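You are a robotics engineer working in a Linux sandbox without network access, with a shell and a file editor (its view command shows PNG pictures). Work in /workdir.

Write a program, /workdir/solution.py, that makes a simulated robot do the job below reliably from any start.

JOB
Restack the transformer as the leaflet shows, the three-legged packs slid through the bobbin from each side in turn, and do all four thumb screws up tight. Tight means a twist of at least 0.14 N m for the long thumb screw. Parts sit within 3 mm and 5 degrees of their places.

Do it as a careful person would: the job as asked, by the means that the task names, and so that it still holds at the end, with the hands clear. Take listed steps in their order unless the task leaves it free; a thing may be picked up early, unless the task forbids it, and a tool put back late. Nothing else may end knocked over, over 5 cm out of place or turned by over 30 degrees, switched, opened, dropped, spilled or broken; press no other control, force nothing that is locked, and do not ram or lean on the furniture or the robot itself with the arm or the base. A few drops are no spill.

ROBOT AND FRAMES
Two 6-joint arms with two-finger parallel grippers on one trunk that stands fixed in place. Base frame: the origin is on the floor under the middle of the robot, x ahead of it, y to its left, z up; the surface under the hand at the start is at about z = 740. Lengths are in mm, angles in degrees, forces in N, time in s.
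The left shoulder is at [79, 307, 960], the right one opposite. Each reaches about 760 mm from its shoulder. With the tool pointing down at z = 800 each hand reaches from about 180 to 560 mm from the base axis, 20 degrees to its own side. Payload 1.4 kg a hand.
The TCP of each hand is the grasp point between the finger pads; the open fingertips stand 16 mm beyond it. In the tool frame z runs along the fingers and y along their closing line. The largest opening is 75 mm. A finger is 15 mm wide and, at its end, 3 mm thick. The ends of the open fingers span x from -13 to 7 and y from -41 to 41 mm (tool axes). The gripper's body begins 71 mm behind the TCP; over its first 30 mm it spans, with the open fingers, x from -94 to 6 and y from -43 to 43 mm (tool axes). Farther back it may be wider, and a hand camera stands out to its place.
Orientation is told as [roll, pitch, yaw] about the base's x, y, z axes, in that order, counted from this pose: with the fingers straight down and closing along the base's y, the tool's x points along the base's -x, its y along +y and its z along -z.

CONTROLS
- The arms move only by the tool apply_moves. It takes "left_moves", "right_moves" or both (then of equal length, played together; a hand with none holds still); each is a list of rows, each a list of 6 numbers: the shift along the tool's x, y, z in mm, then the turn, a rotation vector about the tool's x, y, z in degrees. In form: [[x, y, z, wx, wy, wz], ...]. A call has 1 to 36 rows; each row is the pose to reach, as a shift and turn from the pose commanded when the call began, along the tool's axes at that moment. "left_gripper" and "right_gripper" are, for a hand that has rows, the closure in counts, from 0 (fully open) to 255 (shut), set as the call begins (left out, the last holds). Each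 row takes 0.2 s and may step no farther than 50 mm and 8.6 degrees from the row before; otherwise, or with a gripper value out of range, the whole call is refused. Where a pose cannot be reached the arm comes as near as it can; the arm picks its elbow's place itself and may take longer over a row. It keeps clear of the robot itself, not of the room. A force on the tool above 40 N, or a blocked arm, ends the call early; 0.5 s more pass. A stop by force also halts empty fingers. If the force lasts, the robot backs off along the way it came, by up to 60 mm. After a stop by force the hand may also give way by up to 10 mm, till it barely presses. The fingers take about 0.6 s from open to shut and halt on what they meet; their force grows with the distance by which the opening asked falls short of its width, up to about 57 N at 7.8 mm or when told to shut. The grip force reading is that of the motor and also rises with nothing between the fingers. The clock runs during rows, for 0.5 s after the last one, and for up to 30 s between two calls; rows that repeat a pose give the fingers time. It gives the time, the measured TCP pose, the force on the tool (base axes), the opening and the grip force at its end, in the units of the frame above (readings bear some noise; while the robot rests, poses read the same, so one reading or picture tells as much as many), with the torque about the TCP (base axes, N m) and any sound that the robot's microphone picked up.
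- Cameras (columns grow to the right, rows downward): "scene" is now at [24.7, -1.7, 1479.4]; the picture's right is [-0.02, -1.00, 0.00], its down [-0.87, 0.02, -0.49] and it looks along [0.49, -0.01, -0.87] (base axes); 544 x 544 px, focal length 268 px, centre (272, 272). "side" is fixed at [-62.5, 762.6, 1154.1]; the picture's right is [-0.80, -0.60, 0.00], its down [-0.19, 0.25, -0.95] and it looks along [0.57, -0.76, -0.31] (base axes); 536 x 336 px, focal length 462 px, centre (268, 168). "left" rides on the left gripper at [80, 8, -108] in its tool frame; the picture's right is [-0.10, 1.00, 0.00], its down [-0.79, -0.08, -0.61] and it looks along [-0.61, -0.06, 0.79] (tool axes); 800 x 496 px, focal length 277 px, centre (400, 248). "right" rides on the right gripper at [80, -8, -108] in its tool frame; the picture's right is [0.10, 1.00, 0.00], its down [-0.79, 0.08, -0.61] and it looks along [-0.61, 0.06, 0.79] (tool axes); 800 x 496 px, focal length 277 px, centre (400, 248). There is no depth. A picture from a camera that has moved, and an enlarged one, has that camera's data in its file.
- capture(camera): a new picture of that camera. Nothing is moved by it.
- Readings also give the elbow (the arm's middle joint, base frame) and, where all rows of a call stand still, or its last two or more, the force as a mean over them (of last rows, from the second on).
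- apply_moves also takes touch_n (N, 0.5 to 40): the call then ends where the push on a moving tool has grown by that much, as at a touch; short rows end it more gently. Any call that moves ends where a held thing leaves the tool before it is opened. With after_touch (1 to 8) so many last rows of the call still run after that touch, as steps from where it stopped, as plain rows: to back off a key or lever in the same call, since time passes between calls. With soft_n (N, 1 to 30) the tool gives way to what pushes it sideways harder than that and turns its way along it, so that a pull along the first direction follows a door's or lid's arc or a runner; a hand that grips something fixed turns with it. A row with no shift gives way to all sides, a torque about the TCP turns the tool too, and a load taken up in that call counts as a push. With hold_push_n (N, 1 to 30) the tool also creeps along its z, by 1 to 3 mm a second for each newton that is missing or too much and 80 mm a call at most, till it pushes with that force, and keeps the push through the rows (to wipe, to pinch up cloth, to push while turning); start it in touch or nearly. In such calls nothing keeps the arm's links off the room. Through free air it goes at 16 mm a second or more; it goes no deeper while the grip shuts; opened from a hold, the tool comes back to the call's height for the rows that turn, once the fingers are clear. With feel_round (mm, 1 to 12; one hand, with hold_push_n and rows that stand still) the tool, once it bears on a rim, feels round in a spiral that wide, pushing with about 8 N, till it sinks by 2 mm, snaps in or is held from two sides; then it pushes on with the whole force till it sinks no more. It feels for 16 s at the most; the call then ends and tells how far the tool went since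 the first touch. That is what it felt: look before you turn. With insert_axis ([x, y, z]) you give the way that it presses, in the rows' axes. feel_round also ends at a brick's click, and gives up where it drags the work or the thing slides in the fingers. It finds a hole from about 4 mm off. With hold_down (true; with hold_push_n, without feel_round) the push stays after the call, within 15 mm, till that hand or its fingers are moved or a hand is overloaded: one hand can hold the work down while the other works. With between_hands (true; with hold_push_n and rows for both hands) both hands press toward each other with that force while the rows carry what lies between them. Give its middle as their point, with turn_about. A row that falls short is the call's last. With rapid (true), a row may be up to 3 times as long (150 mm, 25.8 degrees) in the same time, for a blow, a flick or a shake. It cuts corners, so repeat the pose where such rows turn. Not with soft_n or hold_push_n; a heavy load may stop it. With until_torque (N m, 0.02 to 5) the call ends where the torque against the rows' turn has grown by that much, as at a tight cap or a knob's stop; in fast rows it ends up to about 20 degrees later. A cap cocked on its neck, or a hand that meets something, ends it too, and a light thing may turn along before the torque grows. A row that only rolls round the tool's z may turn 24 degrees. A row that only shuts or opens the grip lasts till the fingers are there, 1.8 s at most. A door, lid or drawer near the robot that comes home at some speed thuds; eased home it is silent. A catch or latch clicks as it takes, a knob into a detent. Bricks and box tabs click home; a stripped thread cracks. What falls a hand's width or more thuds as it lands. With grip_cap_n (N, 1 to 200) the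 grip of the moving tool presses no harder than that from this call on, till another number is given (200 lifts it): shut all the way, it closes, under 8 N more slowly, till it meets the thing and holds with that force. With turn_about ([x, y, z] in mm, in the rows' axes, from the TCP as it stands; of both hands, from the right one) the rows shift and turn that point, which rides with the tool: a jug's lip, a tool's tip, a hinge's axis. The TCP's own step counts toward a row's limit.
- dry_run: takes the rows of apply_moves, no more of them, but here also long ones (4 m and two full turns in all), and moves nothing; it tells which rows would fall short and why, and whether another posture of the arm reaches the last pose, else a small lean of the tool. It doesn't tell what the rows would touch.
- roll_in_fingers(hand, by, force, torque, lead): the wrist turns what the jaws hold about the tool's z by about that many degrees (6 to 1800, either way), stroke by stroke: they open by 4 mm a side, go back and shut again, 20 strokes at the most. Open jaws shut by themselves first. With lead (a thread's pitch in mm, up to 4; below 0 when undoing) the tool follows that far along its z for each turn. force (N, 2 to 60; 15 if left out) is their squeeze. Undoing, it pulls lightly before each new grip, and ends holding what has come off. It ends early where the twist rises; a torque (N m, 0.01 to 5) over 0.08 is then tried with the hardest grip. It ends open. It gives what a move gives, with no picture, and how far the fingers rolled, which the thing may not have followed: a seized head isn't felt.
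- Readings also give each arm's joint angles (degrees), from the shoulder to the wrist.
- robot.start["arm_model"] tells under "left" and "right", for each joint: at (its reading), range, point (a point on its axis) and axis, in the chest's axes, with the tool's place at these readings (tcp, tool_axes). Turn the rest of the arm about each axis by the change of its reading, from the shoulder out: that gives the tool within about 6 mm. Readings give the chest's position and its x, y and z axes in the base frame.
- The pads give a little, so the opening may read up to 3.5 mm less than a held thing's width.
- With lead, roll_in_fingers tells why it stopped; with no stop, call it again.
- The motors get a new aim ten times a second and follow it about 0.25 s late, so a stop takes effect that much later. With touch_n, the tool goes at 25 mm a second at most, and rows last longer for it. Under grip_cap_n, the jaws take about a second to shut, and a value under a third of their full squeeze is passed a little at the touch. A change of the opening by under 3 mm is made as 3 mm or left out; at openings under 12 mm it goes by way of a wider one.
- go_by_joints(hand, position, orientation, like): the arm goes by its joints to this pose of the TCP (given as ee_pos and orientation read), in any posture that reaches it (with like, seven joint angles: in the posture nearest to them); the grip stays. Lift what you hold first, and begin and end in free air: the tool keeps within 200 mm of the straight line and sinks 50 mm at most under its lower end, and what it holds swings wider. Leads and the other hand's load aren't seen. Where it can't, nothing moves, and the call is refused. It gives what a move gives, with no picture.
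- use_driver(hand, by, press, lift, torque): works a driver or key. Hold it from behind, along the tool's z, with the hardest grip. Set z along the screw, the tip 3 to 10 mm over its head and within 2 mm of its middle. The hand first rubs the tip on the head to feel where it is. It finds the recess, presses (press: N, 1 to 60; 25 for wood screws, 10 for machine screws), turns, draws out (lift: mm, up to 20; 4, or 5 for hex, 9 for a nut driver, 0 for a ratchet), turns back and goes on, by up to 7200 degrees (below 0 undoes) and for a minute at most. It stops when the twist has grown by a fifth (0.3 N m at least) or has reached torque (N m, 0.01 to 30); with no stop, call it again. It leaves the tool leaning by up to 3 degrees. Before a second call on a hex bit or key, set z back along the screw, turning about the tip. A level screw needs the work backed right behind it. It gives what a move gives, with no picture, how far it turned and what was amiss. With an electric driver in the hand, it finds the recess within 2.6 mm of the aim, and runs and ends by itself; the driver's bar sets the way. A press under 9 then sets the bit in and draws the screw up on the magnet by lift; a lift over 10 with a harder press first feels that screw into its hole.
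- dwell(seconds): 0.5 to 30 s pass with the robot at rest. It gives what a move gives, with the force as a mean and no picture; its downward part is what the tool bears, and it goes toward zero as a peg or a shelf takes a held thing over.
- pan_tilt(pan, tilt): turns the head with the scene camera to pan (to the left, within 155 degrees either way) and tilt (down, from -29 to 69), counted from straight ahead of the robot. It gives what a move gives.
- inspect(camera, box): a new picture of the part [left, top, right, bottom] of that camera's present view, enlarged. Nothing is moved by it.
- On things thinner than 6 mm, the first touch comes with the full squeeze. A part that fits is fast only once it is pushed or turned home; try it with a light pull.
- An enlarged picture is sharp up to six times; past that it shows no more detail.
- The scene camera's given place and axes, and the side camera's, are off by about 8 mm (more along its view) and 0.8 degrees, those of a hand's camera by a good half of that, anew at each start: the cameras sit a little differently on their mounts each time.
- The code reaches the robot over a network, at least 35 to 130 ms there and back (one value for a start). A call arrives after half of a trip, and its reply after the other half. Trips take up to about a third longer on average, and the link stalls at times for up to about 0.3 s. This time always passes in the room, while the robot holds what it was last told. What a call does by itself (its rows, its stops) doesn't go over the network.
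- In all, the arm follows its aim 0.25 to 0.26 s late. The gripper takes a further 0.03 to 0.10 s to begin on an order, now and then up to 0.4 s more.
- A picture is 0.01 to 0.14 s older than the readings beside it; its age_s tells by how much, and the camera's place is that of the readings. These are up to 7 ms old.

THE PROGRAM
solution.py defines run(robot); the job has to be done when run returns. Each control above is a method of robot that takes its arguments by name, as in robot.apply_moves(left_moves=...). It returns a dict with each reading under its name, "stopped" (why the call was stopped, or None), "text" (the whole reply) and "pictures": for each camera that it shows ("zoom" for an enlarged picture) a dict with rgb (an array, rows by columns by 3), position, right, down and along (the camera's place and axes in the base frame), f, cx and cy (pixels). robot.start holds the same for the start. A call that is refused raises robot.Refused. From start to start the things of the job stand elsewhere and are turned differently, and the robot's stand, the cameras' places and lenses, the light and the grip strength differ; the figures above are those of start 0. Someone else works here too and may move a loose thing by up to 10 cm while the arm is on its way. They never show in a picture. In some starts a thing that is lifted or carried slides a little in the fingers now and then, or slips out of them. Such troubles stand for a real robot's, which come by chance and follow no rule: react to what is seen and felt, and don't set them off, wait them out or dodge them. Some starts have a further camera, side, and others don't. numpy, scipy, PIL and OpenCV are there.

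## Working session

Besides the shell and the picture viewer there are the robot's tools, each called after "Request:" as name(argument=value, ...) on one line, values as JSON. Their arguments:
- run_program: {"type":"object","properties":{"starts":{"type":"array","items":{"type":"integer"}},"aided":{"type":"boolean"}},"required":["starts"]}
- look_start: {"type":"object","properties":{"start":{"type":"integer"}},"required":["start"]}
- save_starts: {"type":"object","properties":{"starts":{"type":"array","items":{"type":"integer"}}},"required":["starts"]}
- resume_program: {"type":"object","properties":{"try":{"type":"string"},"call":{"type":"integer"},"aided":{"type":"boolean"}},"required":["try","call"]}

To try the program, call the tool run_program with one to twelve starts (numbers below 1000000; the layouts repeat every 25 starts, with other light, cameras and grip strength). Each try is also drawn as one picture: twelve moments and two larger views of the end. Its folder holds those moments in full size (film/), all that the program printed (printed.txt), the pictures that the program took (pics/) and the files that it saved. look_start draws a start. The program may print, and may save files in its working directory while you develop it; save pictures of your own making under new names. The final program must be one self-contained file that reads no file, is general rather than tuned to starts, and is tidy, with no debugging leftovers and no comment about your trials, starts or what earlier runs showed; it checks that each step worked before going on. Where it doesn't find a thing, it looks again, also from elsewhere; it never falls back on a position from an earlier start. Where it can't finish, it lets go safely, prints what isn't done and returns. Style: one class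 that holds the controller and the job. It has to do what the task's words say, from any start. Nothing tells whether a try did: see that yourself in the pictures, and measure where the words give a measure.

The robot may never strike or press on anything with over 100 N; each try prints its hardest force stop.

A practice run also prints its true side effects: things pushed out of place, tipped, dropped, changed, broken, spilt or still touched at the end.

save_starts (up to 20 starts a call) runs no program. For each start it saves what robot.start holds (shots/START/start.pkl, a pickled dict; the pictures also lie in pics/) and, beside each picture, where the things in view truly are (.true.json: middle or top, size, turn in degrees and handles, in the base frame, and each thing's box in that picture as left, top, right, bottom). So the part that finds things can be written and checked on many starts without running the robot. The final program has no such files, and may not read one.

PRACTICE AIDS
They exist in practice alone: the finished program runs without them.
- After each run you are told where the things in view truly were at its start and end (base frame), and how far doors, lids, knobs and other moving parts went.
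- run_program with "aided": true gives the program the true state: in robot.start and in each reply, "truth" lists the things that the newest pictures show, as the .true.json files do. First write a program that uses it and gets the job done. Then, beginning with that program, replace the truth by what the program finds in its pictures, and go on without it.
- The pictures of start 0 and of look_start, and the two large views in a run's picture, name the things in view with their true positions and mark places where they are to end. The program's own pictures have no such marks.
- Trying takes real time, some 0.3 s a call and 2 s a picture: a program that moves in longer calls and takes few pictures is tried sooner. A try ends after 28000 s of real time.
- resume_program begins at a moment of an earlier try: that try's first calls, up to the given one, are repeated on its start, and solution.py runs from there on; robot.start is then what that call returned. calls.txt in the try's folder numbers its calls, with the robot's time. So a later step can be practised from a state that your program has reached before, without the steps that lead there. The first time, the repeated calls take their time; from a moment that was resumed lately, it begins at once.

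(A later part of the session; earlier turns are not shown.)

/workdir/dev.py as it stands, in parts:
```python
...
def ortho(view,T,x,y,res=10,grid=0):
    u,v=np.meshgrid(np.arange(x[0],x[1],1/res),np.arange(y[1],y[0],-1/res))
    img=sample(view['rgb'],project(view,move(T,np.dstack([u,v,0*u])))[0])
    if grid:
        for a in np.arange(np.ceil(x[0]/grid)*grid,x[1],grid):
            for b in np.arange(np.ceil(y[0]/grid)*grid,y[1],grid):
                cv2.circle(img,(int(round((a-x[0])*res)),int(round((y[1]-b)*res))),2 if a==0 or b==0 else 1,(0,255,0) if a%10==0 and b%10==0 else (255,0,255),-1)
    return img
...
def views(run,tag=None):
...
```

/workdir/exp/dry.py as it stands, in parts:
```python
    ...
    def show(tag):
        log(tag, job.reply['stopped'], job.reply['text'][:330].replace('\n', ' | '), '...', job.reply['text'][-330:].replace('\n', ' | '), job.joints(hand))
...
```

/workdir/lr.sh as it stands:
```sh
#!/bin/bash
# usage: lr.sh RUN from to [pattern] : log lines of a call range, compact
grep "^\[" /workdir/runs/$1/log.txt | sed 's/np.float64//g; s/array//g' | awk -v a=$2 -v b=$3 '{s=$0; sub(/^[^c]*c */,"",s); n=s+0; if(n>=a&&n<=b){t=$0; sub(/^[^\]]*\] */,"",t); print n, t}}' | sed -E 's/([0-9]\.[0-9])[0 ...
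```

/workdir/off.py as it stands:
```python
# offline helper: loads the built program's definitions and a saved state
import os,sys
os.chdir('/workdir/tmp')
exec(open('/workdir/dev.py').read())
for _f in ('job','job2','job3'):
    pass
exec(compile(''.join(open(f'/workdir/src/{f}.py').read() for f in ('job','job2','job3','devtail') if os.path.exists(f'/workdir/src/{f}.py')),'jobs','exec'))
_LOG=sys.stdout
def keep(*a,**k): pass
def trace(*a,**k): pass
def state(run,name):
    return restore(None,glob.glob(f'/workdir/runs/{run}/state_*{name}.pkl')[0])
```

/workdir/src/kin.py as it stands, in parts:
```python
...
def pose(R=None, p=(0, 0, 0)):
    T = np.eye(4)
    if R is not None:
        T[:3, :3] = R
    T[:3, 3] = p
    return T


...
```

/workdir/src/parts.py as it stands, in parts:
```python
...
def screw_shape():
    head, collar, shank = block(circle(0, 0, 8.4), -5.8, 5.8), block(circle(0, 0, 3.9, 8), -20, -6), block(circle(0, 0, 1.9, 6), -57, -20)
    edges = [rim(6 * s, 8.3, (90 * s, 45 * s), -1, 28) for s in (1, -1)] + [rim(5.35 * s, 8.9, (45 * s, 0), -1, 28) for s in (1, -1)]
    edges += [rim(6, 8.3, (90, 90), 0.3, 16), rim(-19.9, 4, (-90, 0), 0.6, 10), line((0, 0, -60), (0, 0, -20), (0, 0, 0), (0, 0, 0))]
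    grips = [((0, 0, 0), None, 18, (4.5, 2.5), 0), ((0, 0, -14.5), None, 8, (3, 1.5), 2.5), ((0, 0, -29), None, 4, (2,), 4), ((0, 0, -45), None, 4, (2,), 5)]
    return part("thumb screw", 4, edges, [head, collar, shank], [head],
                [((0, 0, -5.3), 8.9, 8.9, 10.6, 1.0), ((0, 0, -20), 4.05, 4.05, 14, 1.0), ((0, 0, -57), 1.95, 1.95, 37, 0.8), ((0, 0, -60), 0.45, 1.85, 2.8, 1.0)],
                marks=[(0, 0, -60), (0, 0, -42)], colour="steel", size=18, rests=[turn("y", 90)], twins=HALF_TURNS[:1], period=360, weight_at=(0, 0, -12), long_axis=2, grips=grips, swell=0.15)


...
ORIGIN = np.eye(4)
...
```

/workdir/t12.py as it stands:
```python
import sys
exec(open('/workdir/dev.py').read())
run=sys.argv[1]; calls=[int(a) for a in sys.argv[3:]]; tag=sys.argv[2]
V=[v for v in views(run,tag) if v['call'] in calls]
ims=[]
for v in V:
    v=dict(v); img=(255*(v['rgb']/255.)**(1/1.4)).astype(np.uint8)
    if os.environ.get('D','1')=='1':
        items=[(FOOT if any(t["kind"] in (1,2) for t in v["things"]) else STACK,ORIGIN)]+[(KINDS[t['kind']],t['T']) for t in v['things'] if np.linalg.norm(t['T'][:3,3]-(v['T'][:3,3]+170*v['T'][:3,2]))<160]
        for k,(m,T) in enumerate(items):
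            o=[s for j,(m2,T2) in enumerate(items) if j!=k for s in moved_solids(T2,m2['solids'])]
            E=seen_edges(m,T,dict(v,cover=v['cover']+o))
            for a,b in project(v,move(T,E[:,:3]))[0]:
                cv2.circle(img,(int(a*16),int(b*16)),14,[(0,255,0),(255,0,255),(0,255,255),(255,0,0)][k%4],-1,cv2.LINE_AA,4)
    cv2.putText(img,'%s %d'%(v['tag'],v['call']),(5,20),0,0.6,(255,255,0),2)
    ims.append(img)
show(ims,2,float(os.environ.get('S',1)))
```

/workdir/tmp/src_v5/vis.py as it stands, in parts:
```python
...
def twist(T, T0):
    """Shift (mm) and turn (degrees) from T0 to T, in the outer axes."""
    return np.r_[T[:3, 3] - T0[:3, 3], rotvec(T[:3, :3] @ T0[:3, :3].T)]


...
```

```bash
cd /workdir && for s in 2 3 5 11; do echo "== $s"; W=100 ./lr.sh 031_start$s 380 660 "STEP thumb|look thumb|fixture|gripped| grip " | sed -E 's/thumb screw //; s/(STEP [a-z]* [0-9.]* \[[^ ]* [^ ]* [^ ]*).*/\1/' | awk '/STEP/{printf "\n"; n=0} /gripped/{n=1} {if(n<4) printf "%s; ", $0; if(n>0) n++}' | sed -E 's/(\[[^ ]+ [^ ]+ [^ ]+) [^]]*\]/\1]/g' | cut -c1-420; echo; done
```

```text
== 2
381 gripped 1.1 55.2; 383 grip 0.5 116 [-0.1 0.1 0.2]; 385 grip 0.6 116 [0.1 -0.0 0.0]; 397 gripped 1.1 55.0; 411 fixture 0.8 47 [-0.5 1.0 0.3]; 415 gripped 1.1 54.8; 417 grip 0.6 110 [0.1 -0.2 1.9]; 419 grip 0.5 109 [0.1 0.0 -0.1]; 
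434 STEP right 0.4 [-155.6 -330.0 -10.5;]; 438 look 0.6 135 [-5.6 1.2 -1.3]; 440 look 0.6 140 [0.3 0.3 -1.6]; 442 gripped 16.3 55.2; 444 grip 0.5 120 [-0.5 -0.3 -0.5]; 448 grip [-1.4 1.0 3.7]; 
476 STEP right 1.3 [-22.0 -273.9 -12.1;]; 480 look 0.7 140 [-2.7 -1.8 -0.3]; 482 look 0.6 141 [0.0 0.6 -1.4]; 485 gripped 16.3 55.9; 487 grip 0.6 119 [0.5 -0.0 -2.2]; 491 grip [-0.0 -2.5 0.7]; 
510 STEP right 5.4 [40.1 -298.3 -14.1;]; 514 look 0.7 139 [-1.9 0.4 -0.3]; 517 look 0.7 139 [0.5 0.4 -0.1]; 
518 STEP right 4.5 [38.6 -297.3 -10.8;]; 521 look 0.6 138 [1.2 0.2 0.0]; 523 look 0.5 139 [0.0 -0.2 -0.7]; 525 gripped 16.3 54.8; 527 grip 0.6 119 [0.7 -0.1 0.9]; 531 grip [2.2 -2.7 0.2]; 563 gripped 7.0 55.4; 565 grip 0.5 97 [0.9 0.1 0.2]; 567 grip 0.5 102 [0.1 -0.0 0.2]; 
572 STEP right 1.3 [-124.9 -90.3 -11.8;]; 575 look 0.5 140 [-1.7 -0.3 -0.3]; 577 look 0.4 141 [-0.4 0.9 -0.4]; 579 gripped 16.3 55.0; 581 grip 0.5 120 [-1.1 0.1 0.7]; 585 grip [-0.0 -1.2 -2.3]; 

== 3
380 gripped 65.0 50.8; 382 grip 0.5 228 [-4.0 -0.0 6.2]; 384 grip 0.4 228 [-0.4 0.0 0.7]; 415 gripped 65.0 51.1; 417 grip 0.5 130 [0.4 -0.4 -1.4]; 419 grip 0.4 130 [0.0 -0.0 -0.0]; 441 gripped 65.1 50.9; 443 grip 0.6 241 [0.1 -0.0 0.1]; 445 grip 0.5 241 [-0.0 -0.0 0.1]; 485 gripped 1.4 51.1; 487 grip 0.6 98 [-0.1 0.0 -0.2]; 489 grip 0.5 101 [0.1 0.0 0.1]; 518 gripped 1.5 50.8; 520 grip 0.5 107 [2.3 0.2 -0.5]; 522 gri
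551 STEP right 1.0 [40.1 -320.8 -11.8;]; 555 look 0.7 140 [4.8 0.6 0.5]; 557 look 0.7 141 [0.4 0.1 2.9]; 559 gripped 16.3 51.0; 561 grip 0.6 119 [0.9 0. -1.4]; 565 grip [-0.9 -1.6 3.3]; 
584 STEP right 3.9 [-15.5 -207.5 -14.5;]; 588 look 0.6 136 [-0.4 6.2 0.3]; 590 look 0.6 141 [-0.3 0.0 0.2]; 592 gripped 16.6 51.3; 594 grip 0.5 121 [1.4 -0.0 -4.0]; 598 grip [-1.8 -0.9 0.2]; 630 gripped 16.4 51.3; 632 grip 0.5 123 [-0.2 0.0 0.6]; 634 grip 0.5 123 [0.0 0. 0.1]; 
639 STEP right 1.0 [-123.6 -90.4 -10.1;]; 643 look 0.6 141 [-1.3 1.3 -0.3]; 645 look 0.6 140 [0.2 -0.3 -0.9]; 648 gripped 16.3 50.8; 650 grip 0.6 120 [0.3 0. -0.4]; 654 grip [-2.5 -0.5 0.5]; 

== 5
382 gripped 1.3 52.4; 384 grip 0.5 102 [0.7 -0.2 1.4]; 386 grip 0.5 103 [-0.0 0.0 0.1]; 401 gripped 0.0 38.0; 406 fixture 0.2 87 [0.4 0.4 -0.8]; 406 look 0.5 125 [-8.5 0.1 0.3]; 413 gripped 10.9 53.0; 415 grip 0.6 138 [0.1 0.1 2.0]; 417 grip 0.5 136 [-0.3 -0.1 0.6]; 
421 STEP right 1.2 [-109.7 -89.6 -10.6;]; 424 look 0.5 138 [-3.2 -1.7 -1.1]; 426 look 0.6 140 [1.4 -0.6 -0.9]; 430 gripped 16.3 53.3; 432 grip 0.6 115 [1.0 -0.1 -1.8]; 436 grip [-1.6 2.0 2.2]; 470 gripped 0.0 38.8; 474 fixture 0.6 127 [-2.2 0.0 -1.5]; 474 look 0.6 139 [-0.5 -2.8 -1.1]; 482 gripped 0.0 40.9; 487 fixture 0.1 178 [-0.2 0.0 0.3]; 487 look 0.4 142 [-0.0 -1.0 -2.0]; 491 gripped 0.0 40.9; 496 fixture 0.1 17
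519 STEP left 2.0 [-110.1 -60.9 -12.7;]; 523 look 0.7 140 [0.0 0.2 0.9]; 525 look 0.6 137 [-1.3 -1.0 0.1]; 527 gripped 16.3 53.7; 529 grip 0.6 115 [2.2 0.1 -2.4]; 533 grip [-2.0 0.3 2.3]; 595 gripped 16.3 53.4; 597 grip 0.5 119 [-0.7 -0.2 0.4]; 602 grip 0.6 119 [-0.4 0.2 0.7]; 
623 STEP left 2.0 [-105.9 -63.5 -11.6;]; 626 look 0.6 139 [0.3 0.4 0.2]; 628 look 0.6 137 [0.2 1.3 0.3]; 630 gripped 16.2 52.8; 632 grip 0.5 95 [-1.8 -0.0 0.0]; 637 grip [-3.2 -0.3 -1.7]; 

== 11
380 grip 0.5 109 [0.0 0.0 -0.1]; 
384 STEP right 0.8 [-20.6 -335.9 -12.4;]; 387 look 0.6 141 [-3.3 -0.3 -1.5]; 389 look 0.6 138 [-0.7 -1.2 -0.6]; 392 gripped 16.2 58.1; 394 grip 0.5 123 [2.7 -0.1 -0.3]; 398 grip [-1.5 1.2 0.6]; 
419 STEP right 5.9 [-181.6 -286.3 -23.9; 
433 STEP right 5.9 [-181.5 -286.1 -23.8;]; 436 look 0.5 140 [0.4 -1.0 -0.4]; 
```

```bash
cd /workdir && cat tmp/src_v5/{kin,vis,parts,job,job2,job3}.py > tmp/cur.py; diff <(head -n $(wc -l < tmp/cur.py) runs/031_start2/solution.py) tmp/cur.py | head -40; W=100 ./lr.sh 031_start2 434 441
```

```text
434 work left 0.6 207 [0.9 -0.1 0.7 -0. -0.1 0.0]
434 TRUTH ['stra 0 -22 28 y-90 t0', 'clam 1 -24 39 y-90 t0']
434 placed bracket 0.4 141 [0.6 0.5 0.1]
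434 CHECKPOINT p13
434 options [(5.5), (1.4), (0.4)]
434 STEP thumb screw right 0.4 [-155.6 -330.0 -10.5 40.4 63.0 -56.8] [-6. 30. 117. 37. 91. 61.] [27.
438 fixture 0.1 61 [0.1 0.1 -0.1 0. -0. 0. ]
438 look thumb screw 0.6 135 [-5.6 1.2 -1.3 -0.8 -0.2 0.5]
440 look thumb screw 0.6 140 [0.3 0.3 -1.6 0. -0.0 -0.1 ]
441 at pick [-0.0 -0.7 -0.1 -0.3 0.2 -0.0]
```

```bash
cd /workdir && ls runs/031_start2/pics | wc -l; ls runs/031_start2/pics | sed -E 's/[0-9]+_//' | sort | uniq -c; du -sh runs; df -h /workdir | tail -1; python3 t12.py 031_start2 look 438 480 514 575
```

```text
552
      1 left.json
      1 left.png
      1 right.json
      1 right.png
      2 scene.json
      2 scene.png
      1 side.json
      1 side.png
    271 zoom.json
    271 zoom.png
2.2G	runs
/dev/vda        252G  3.7G   78G   5% /
```

View /workdir/tmp/a.png

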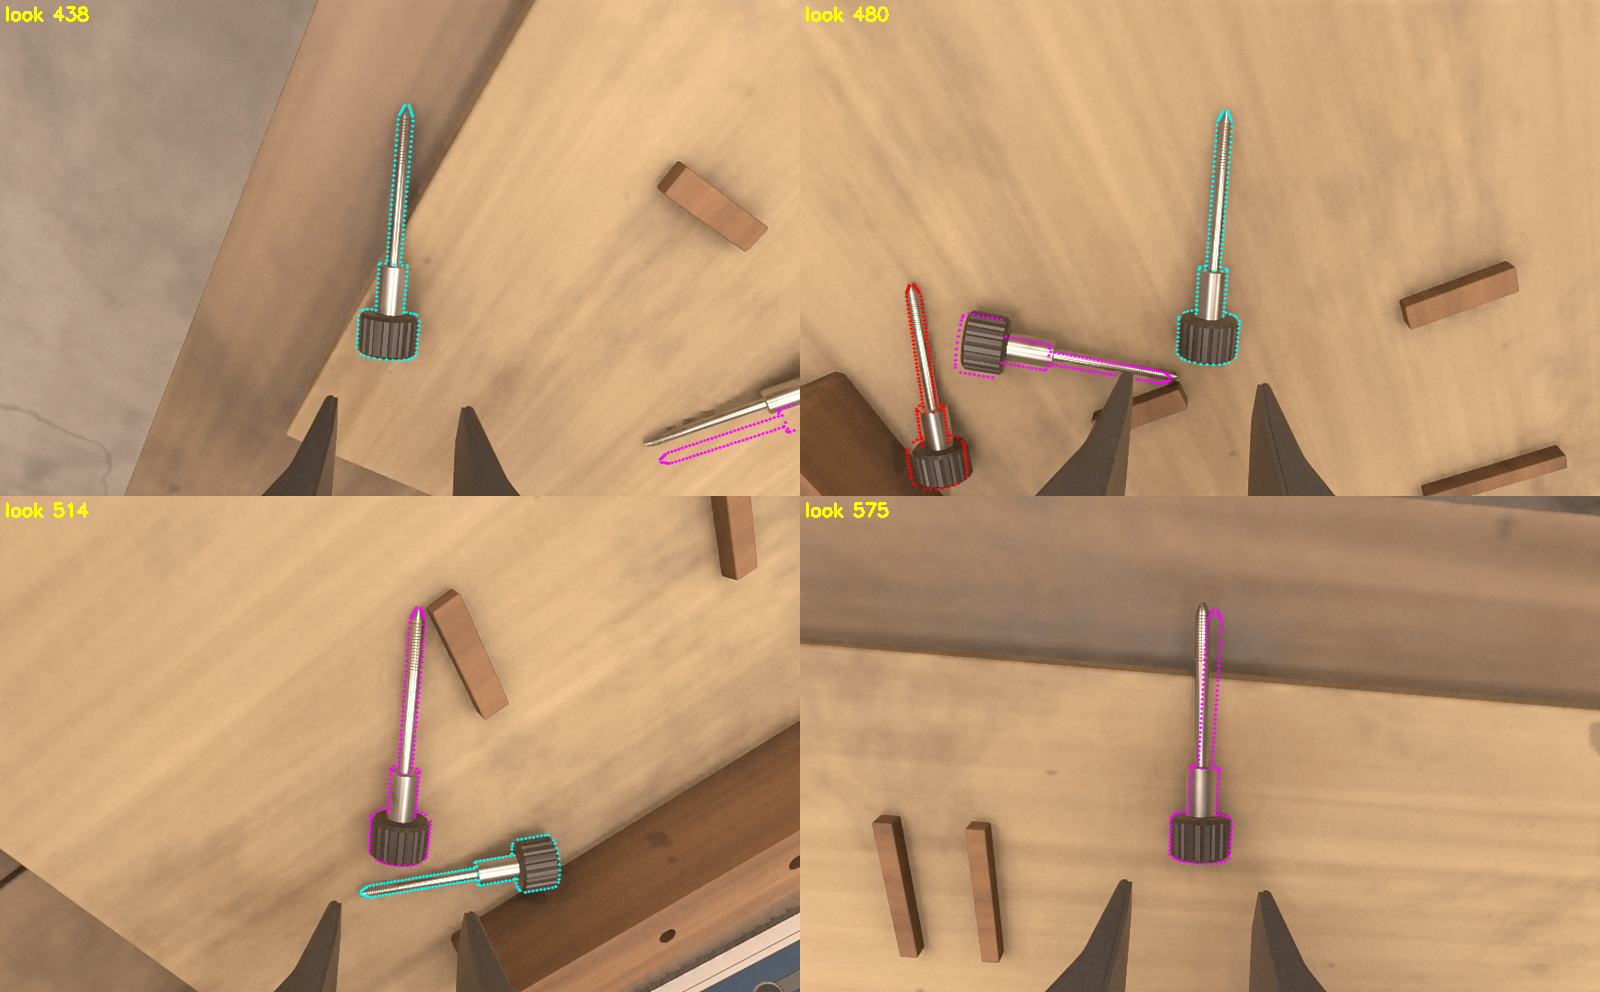

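```bash
cd /workdir && cat > t52.py <<'EOF'
from off import *
job=state('031_start0','p13')
print([(len(m['solids']),twist(T,ORIGIN)[[0,1,2,5]].round(1)) for m,T in job.rails])
v=[x for x in views('031_start0','notice') if x['call']==514][0]
ims=[]
for x,y in ((-95,-165),(10,-165),(-95,-255),(10,-255),(-95,165),(10,165),(-95,255),(10,255)):
    ims.append(ortho(v,pose(None,(x,y,-15)),(-35,35),(-30,30),5,5))
show(ims,4,1)
EOF
python3 t52.py
```

```text
[(2, array([ -94.2, -166.2,  -11. , -179.9])), (2, array([-95. , 165.8, -11. ,  -0.1])), (2, array([  10.7, -165.9,  -11. , -179.8])), (2, array([ 11.1, 166.3, -11. ,  -0.2])), (1, array([ 10.9, 255.8, -11. ,  -0. ])), (1, array([-94. , 256.2, -11. ,  -0.3])), (1, array([  10.5, -255.5,  -11. ,    0.3])), (1, array([-22. , -65.4, -11. ,   0. ]))]
```

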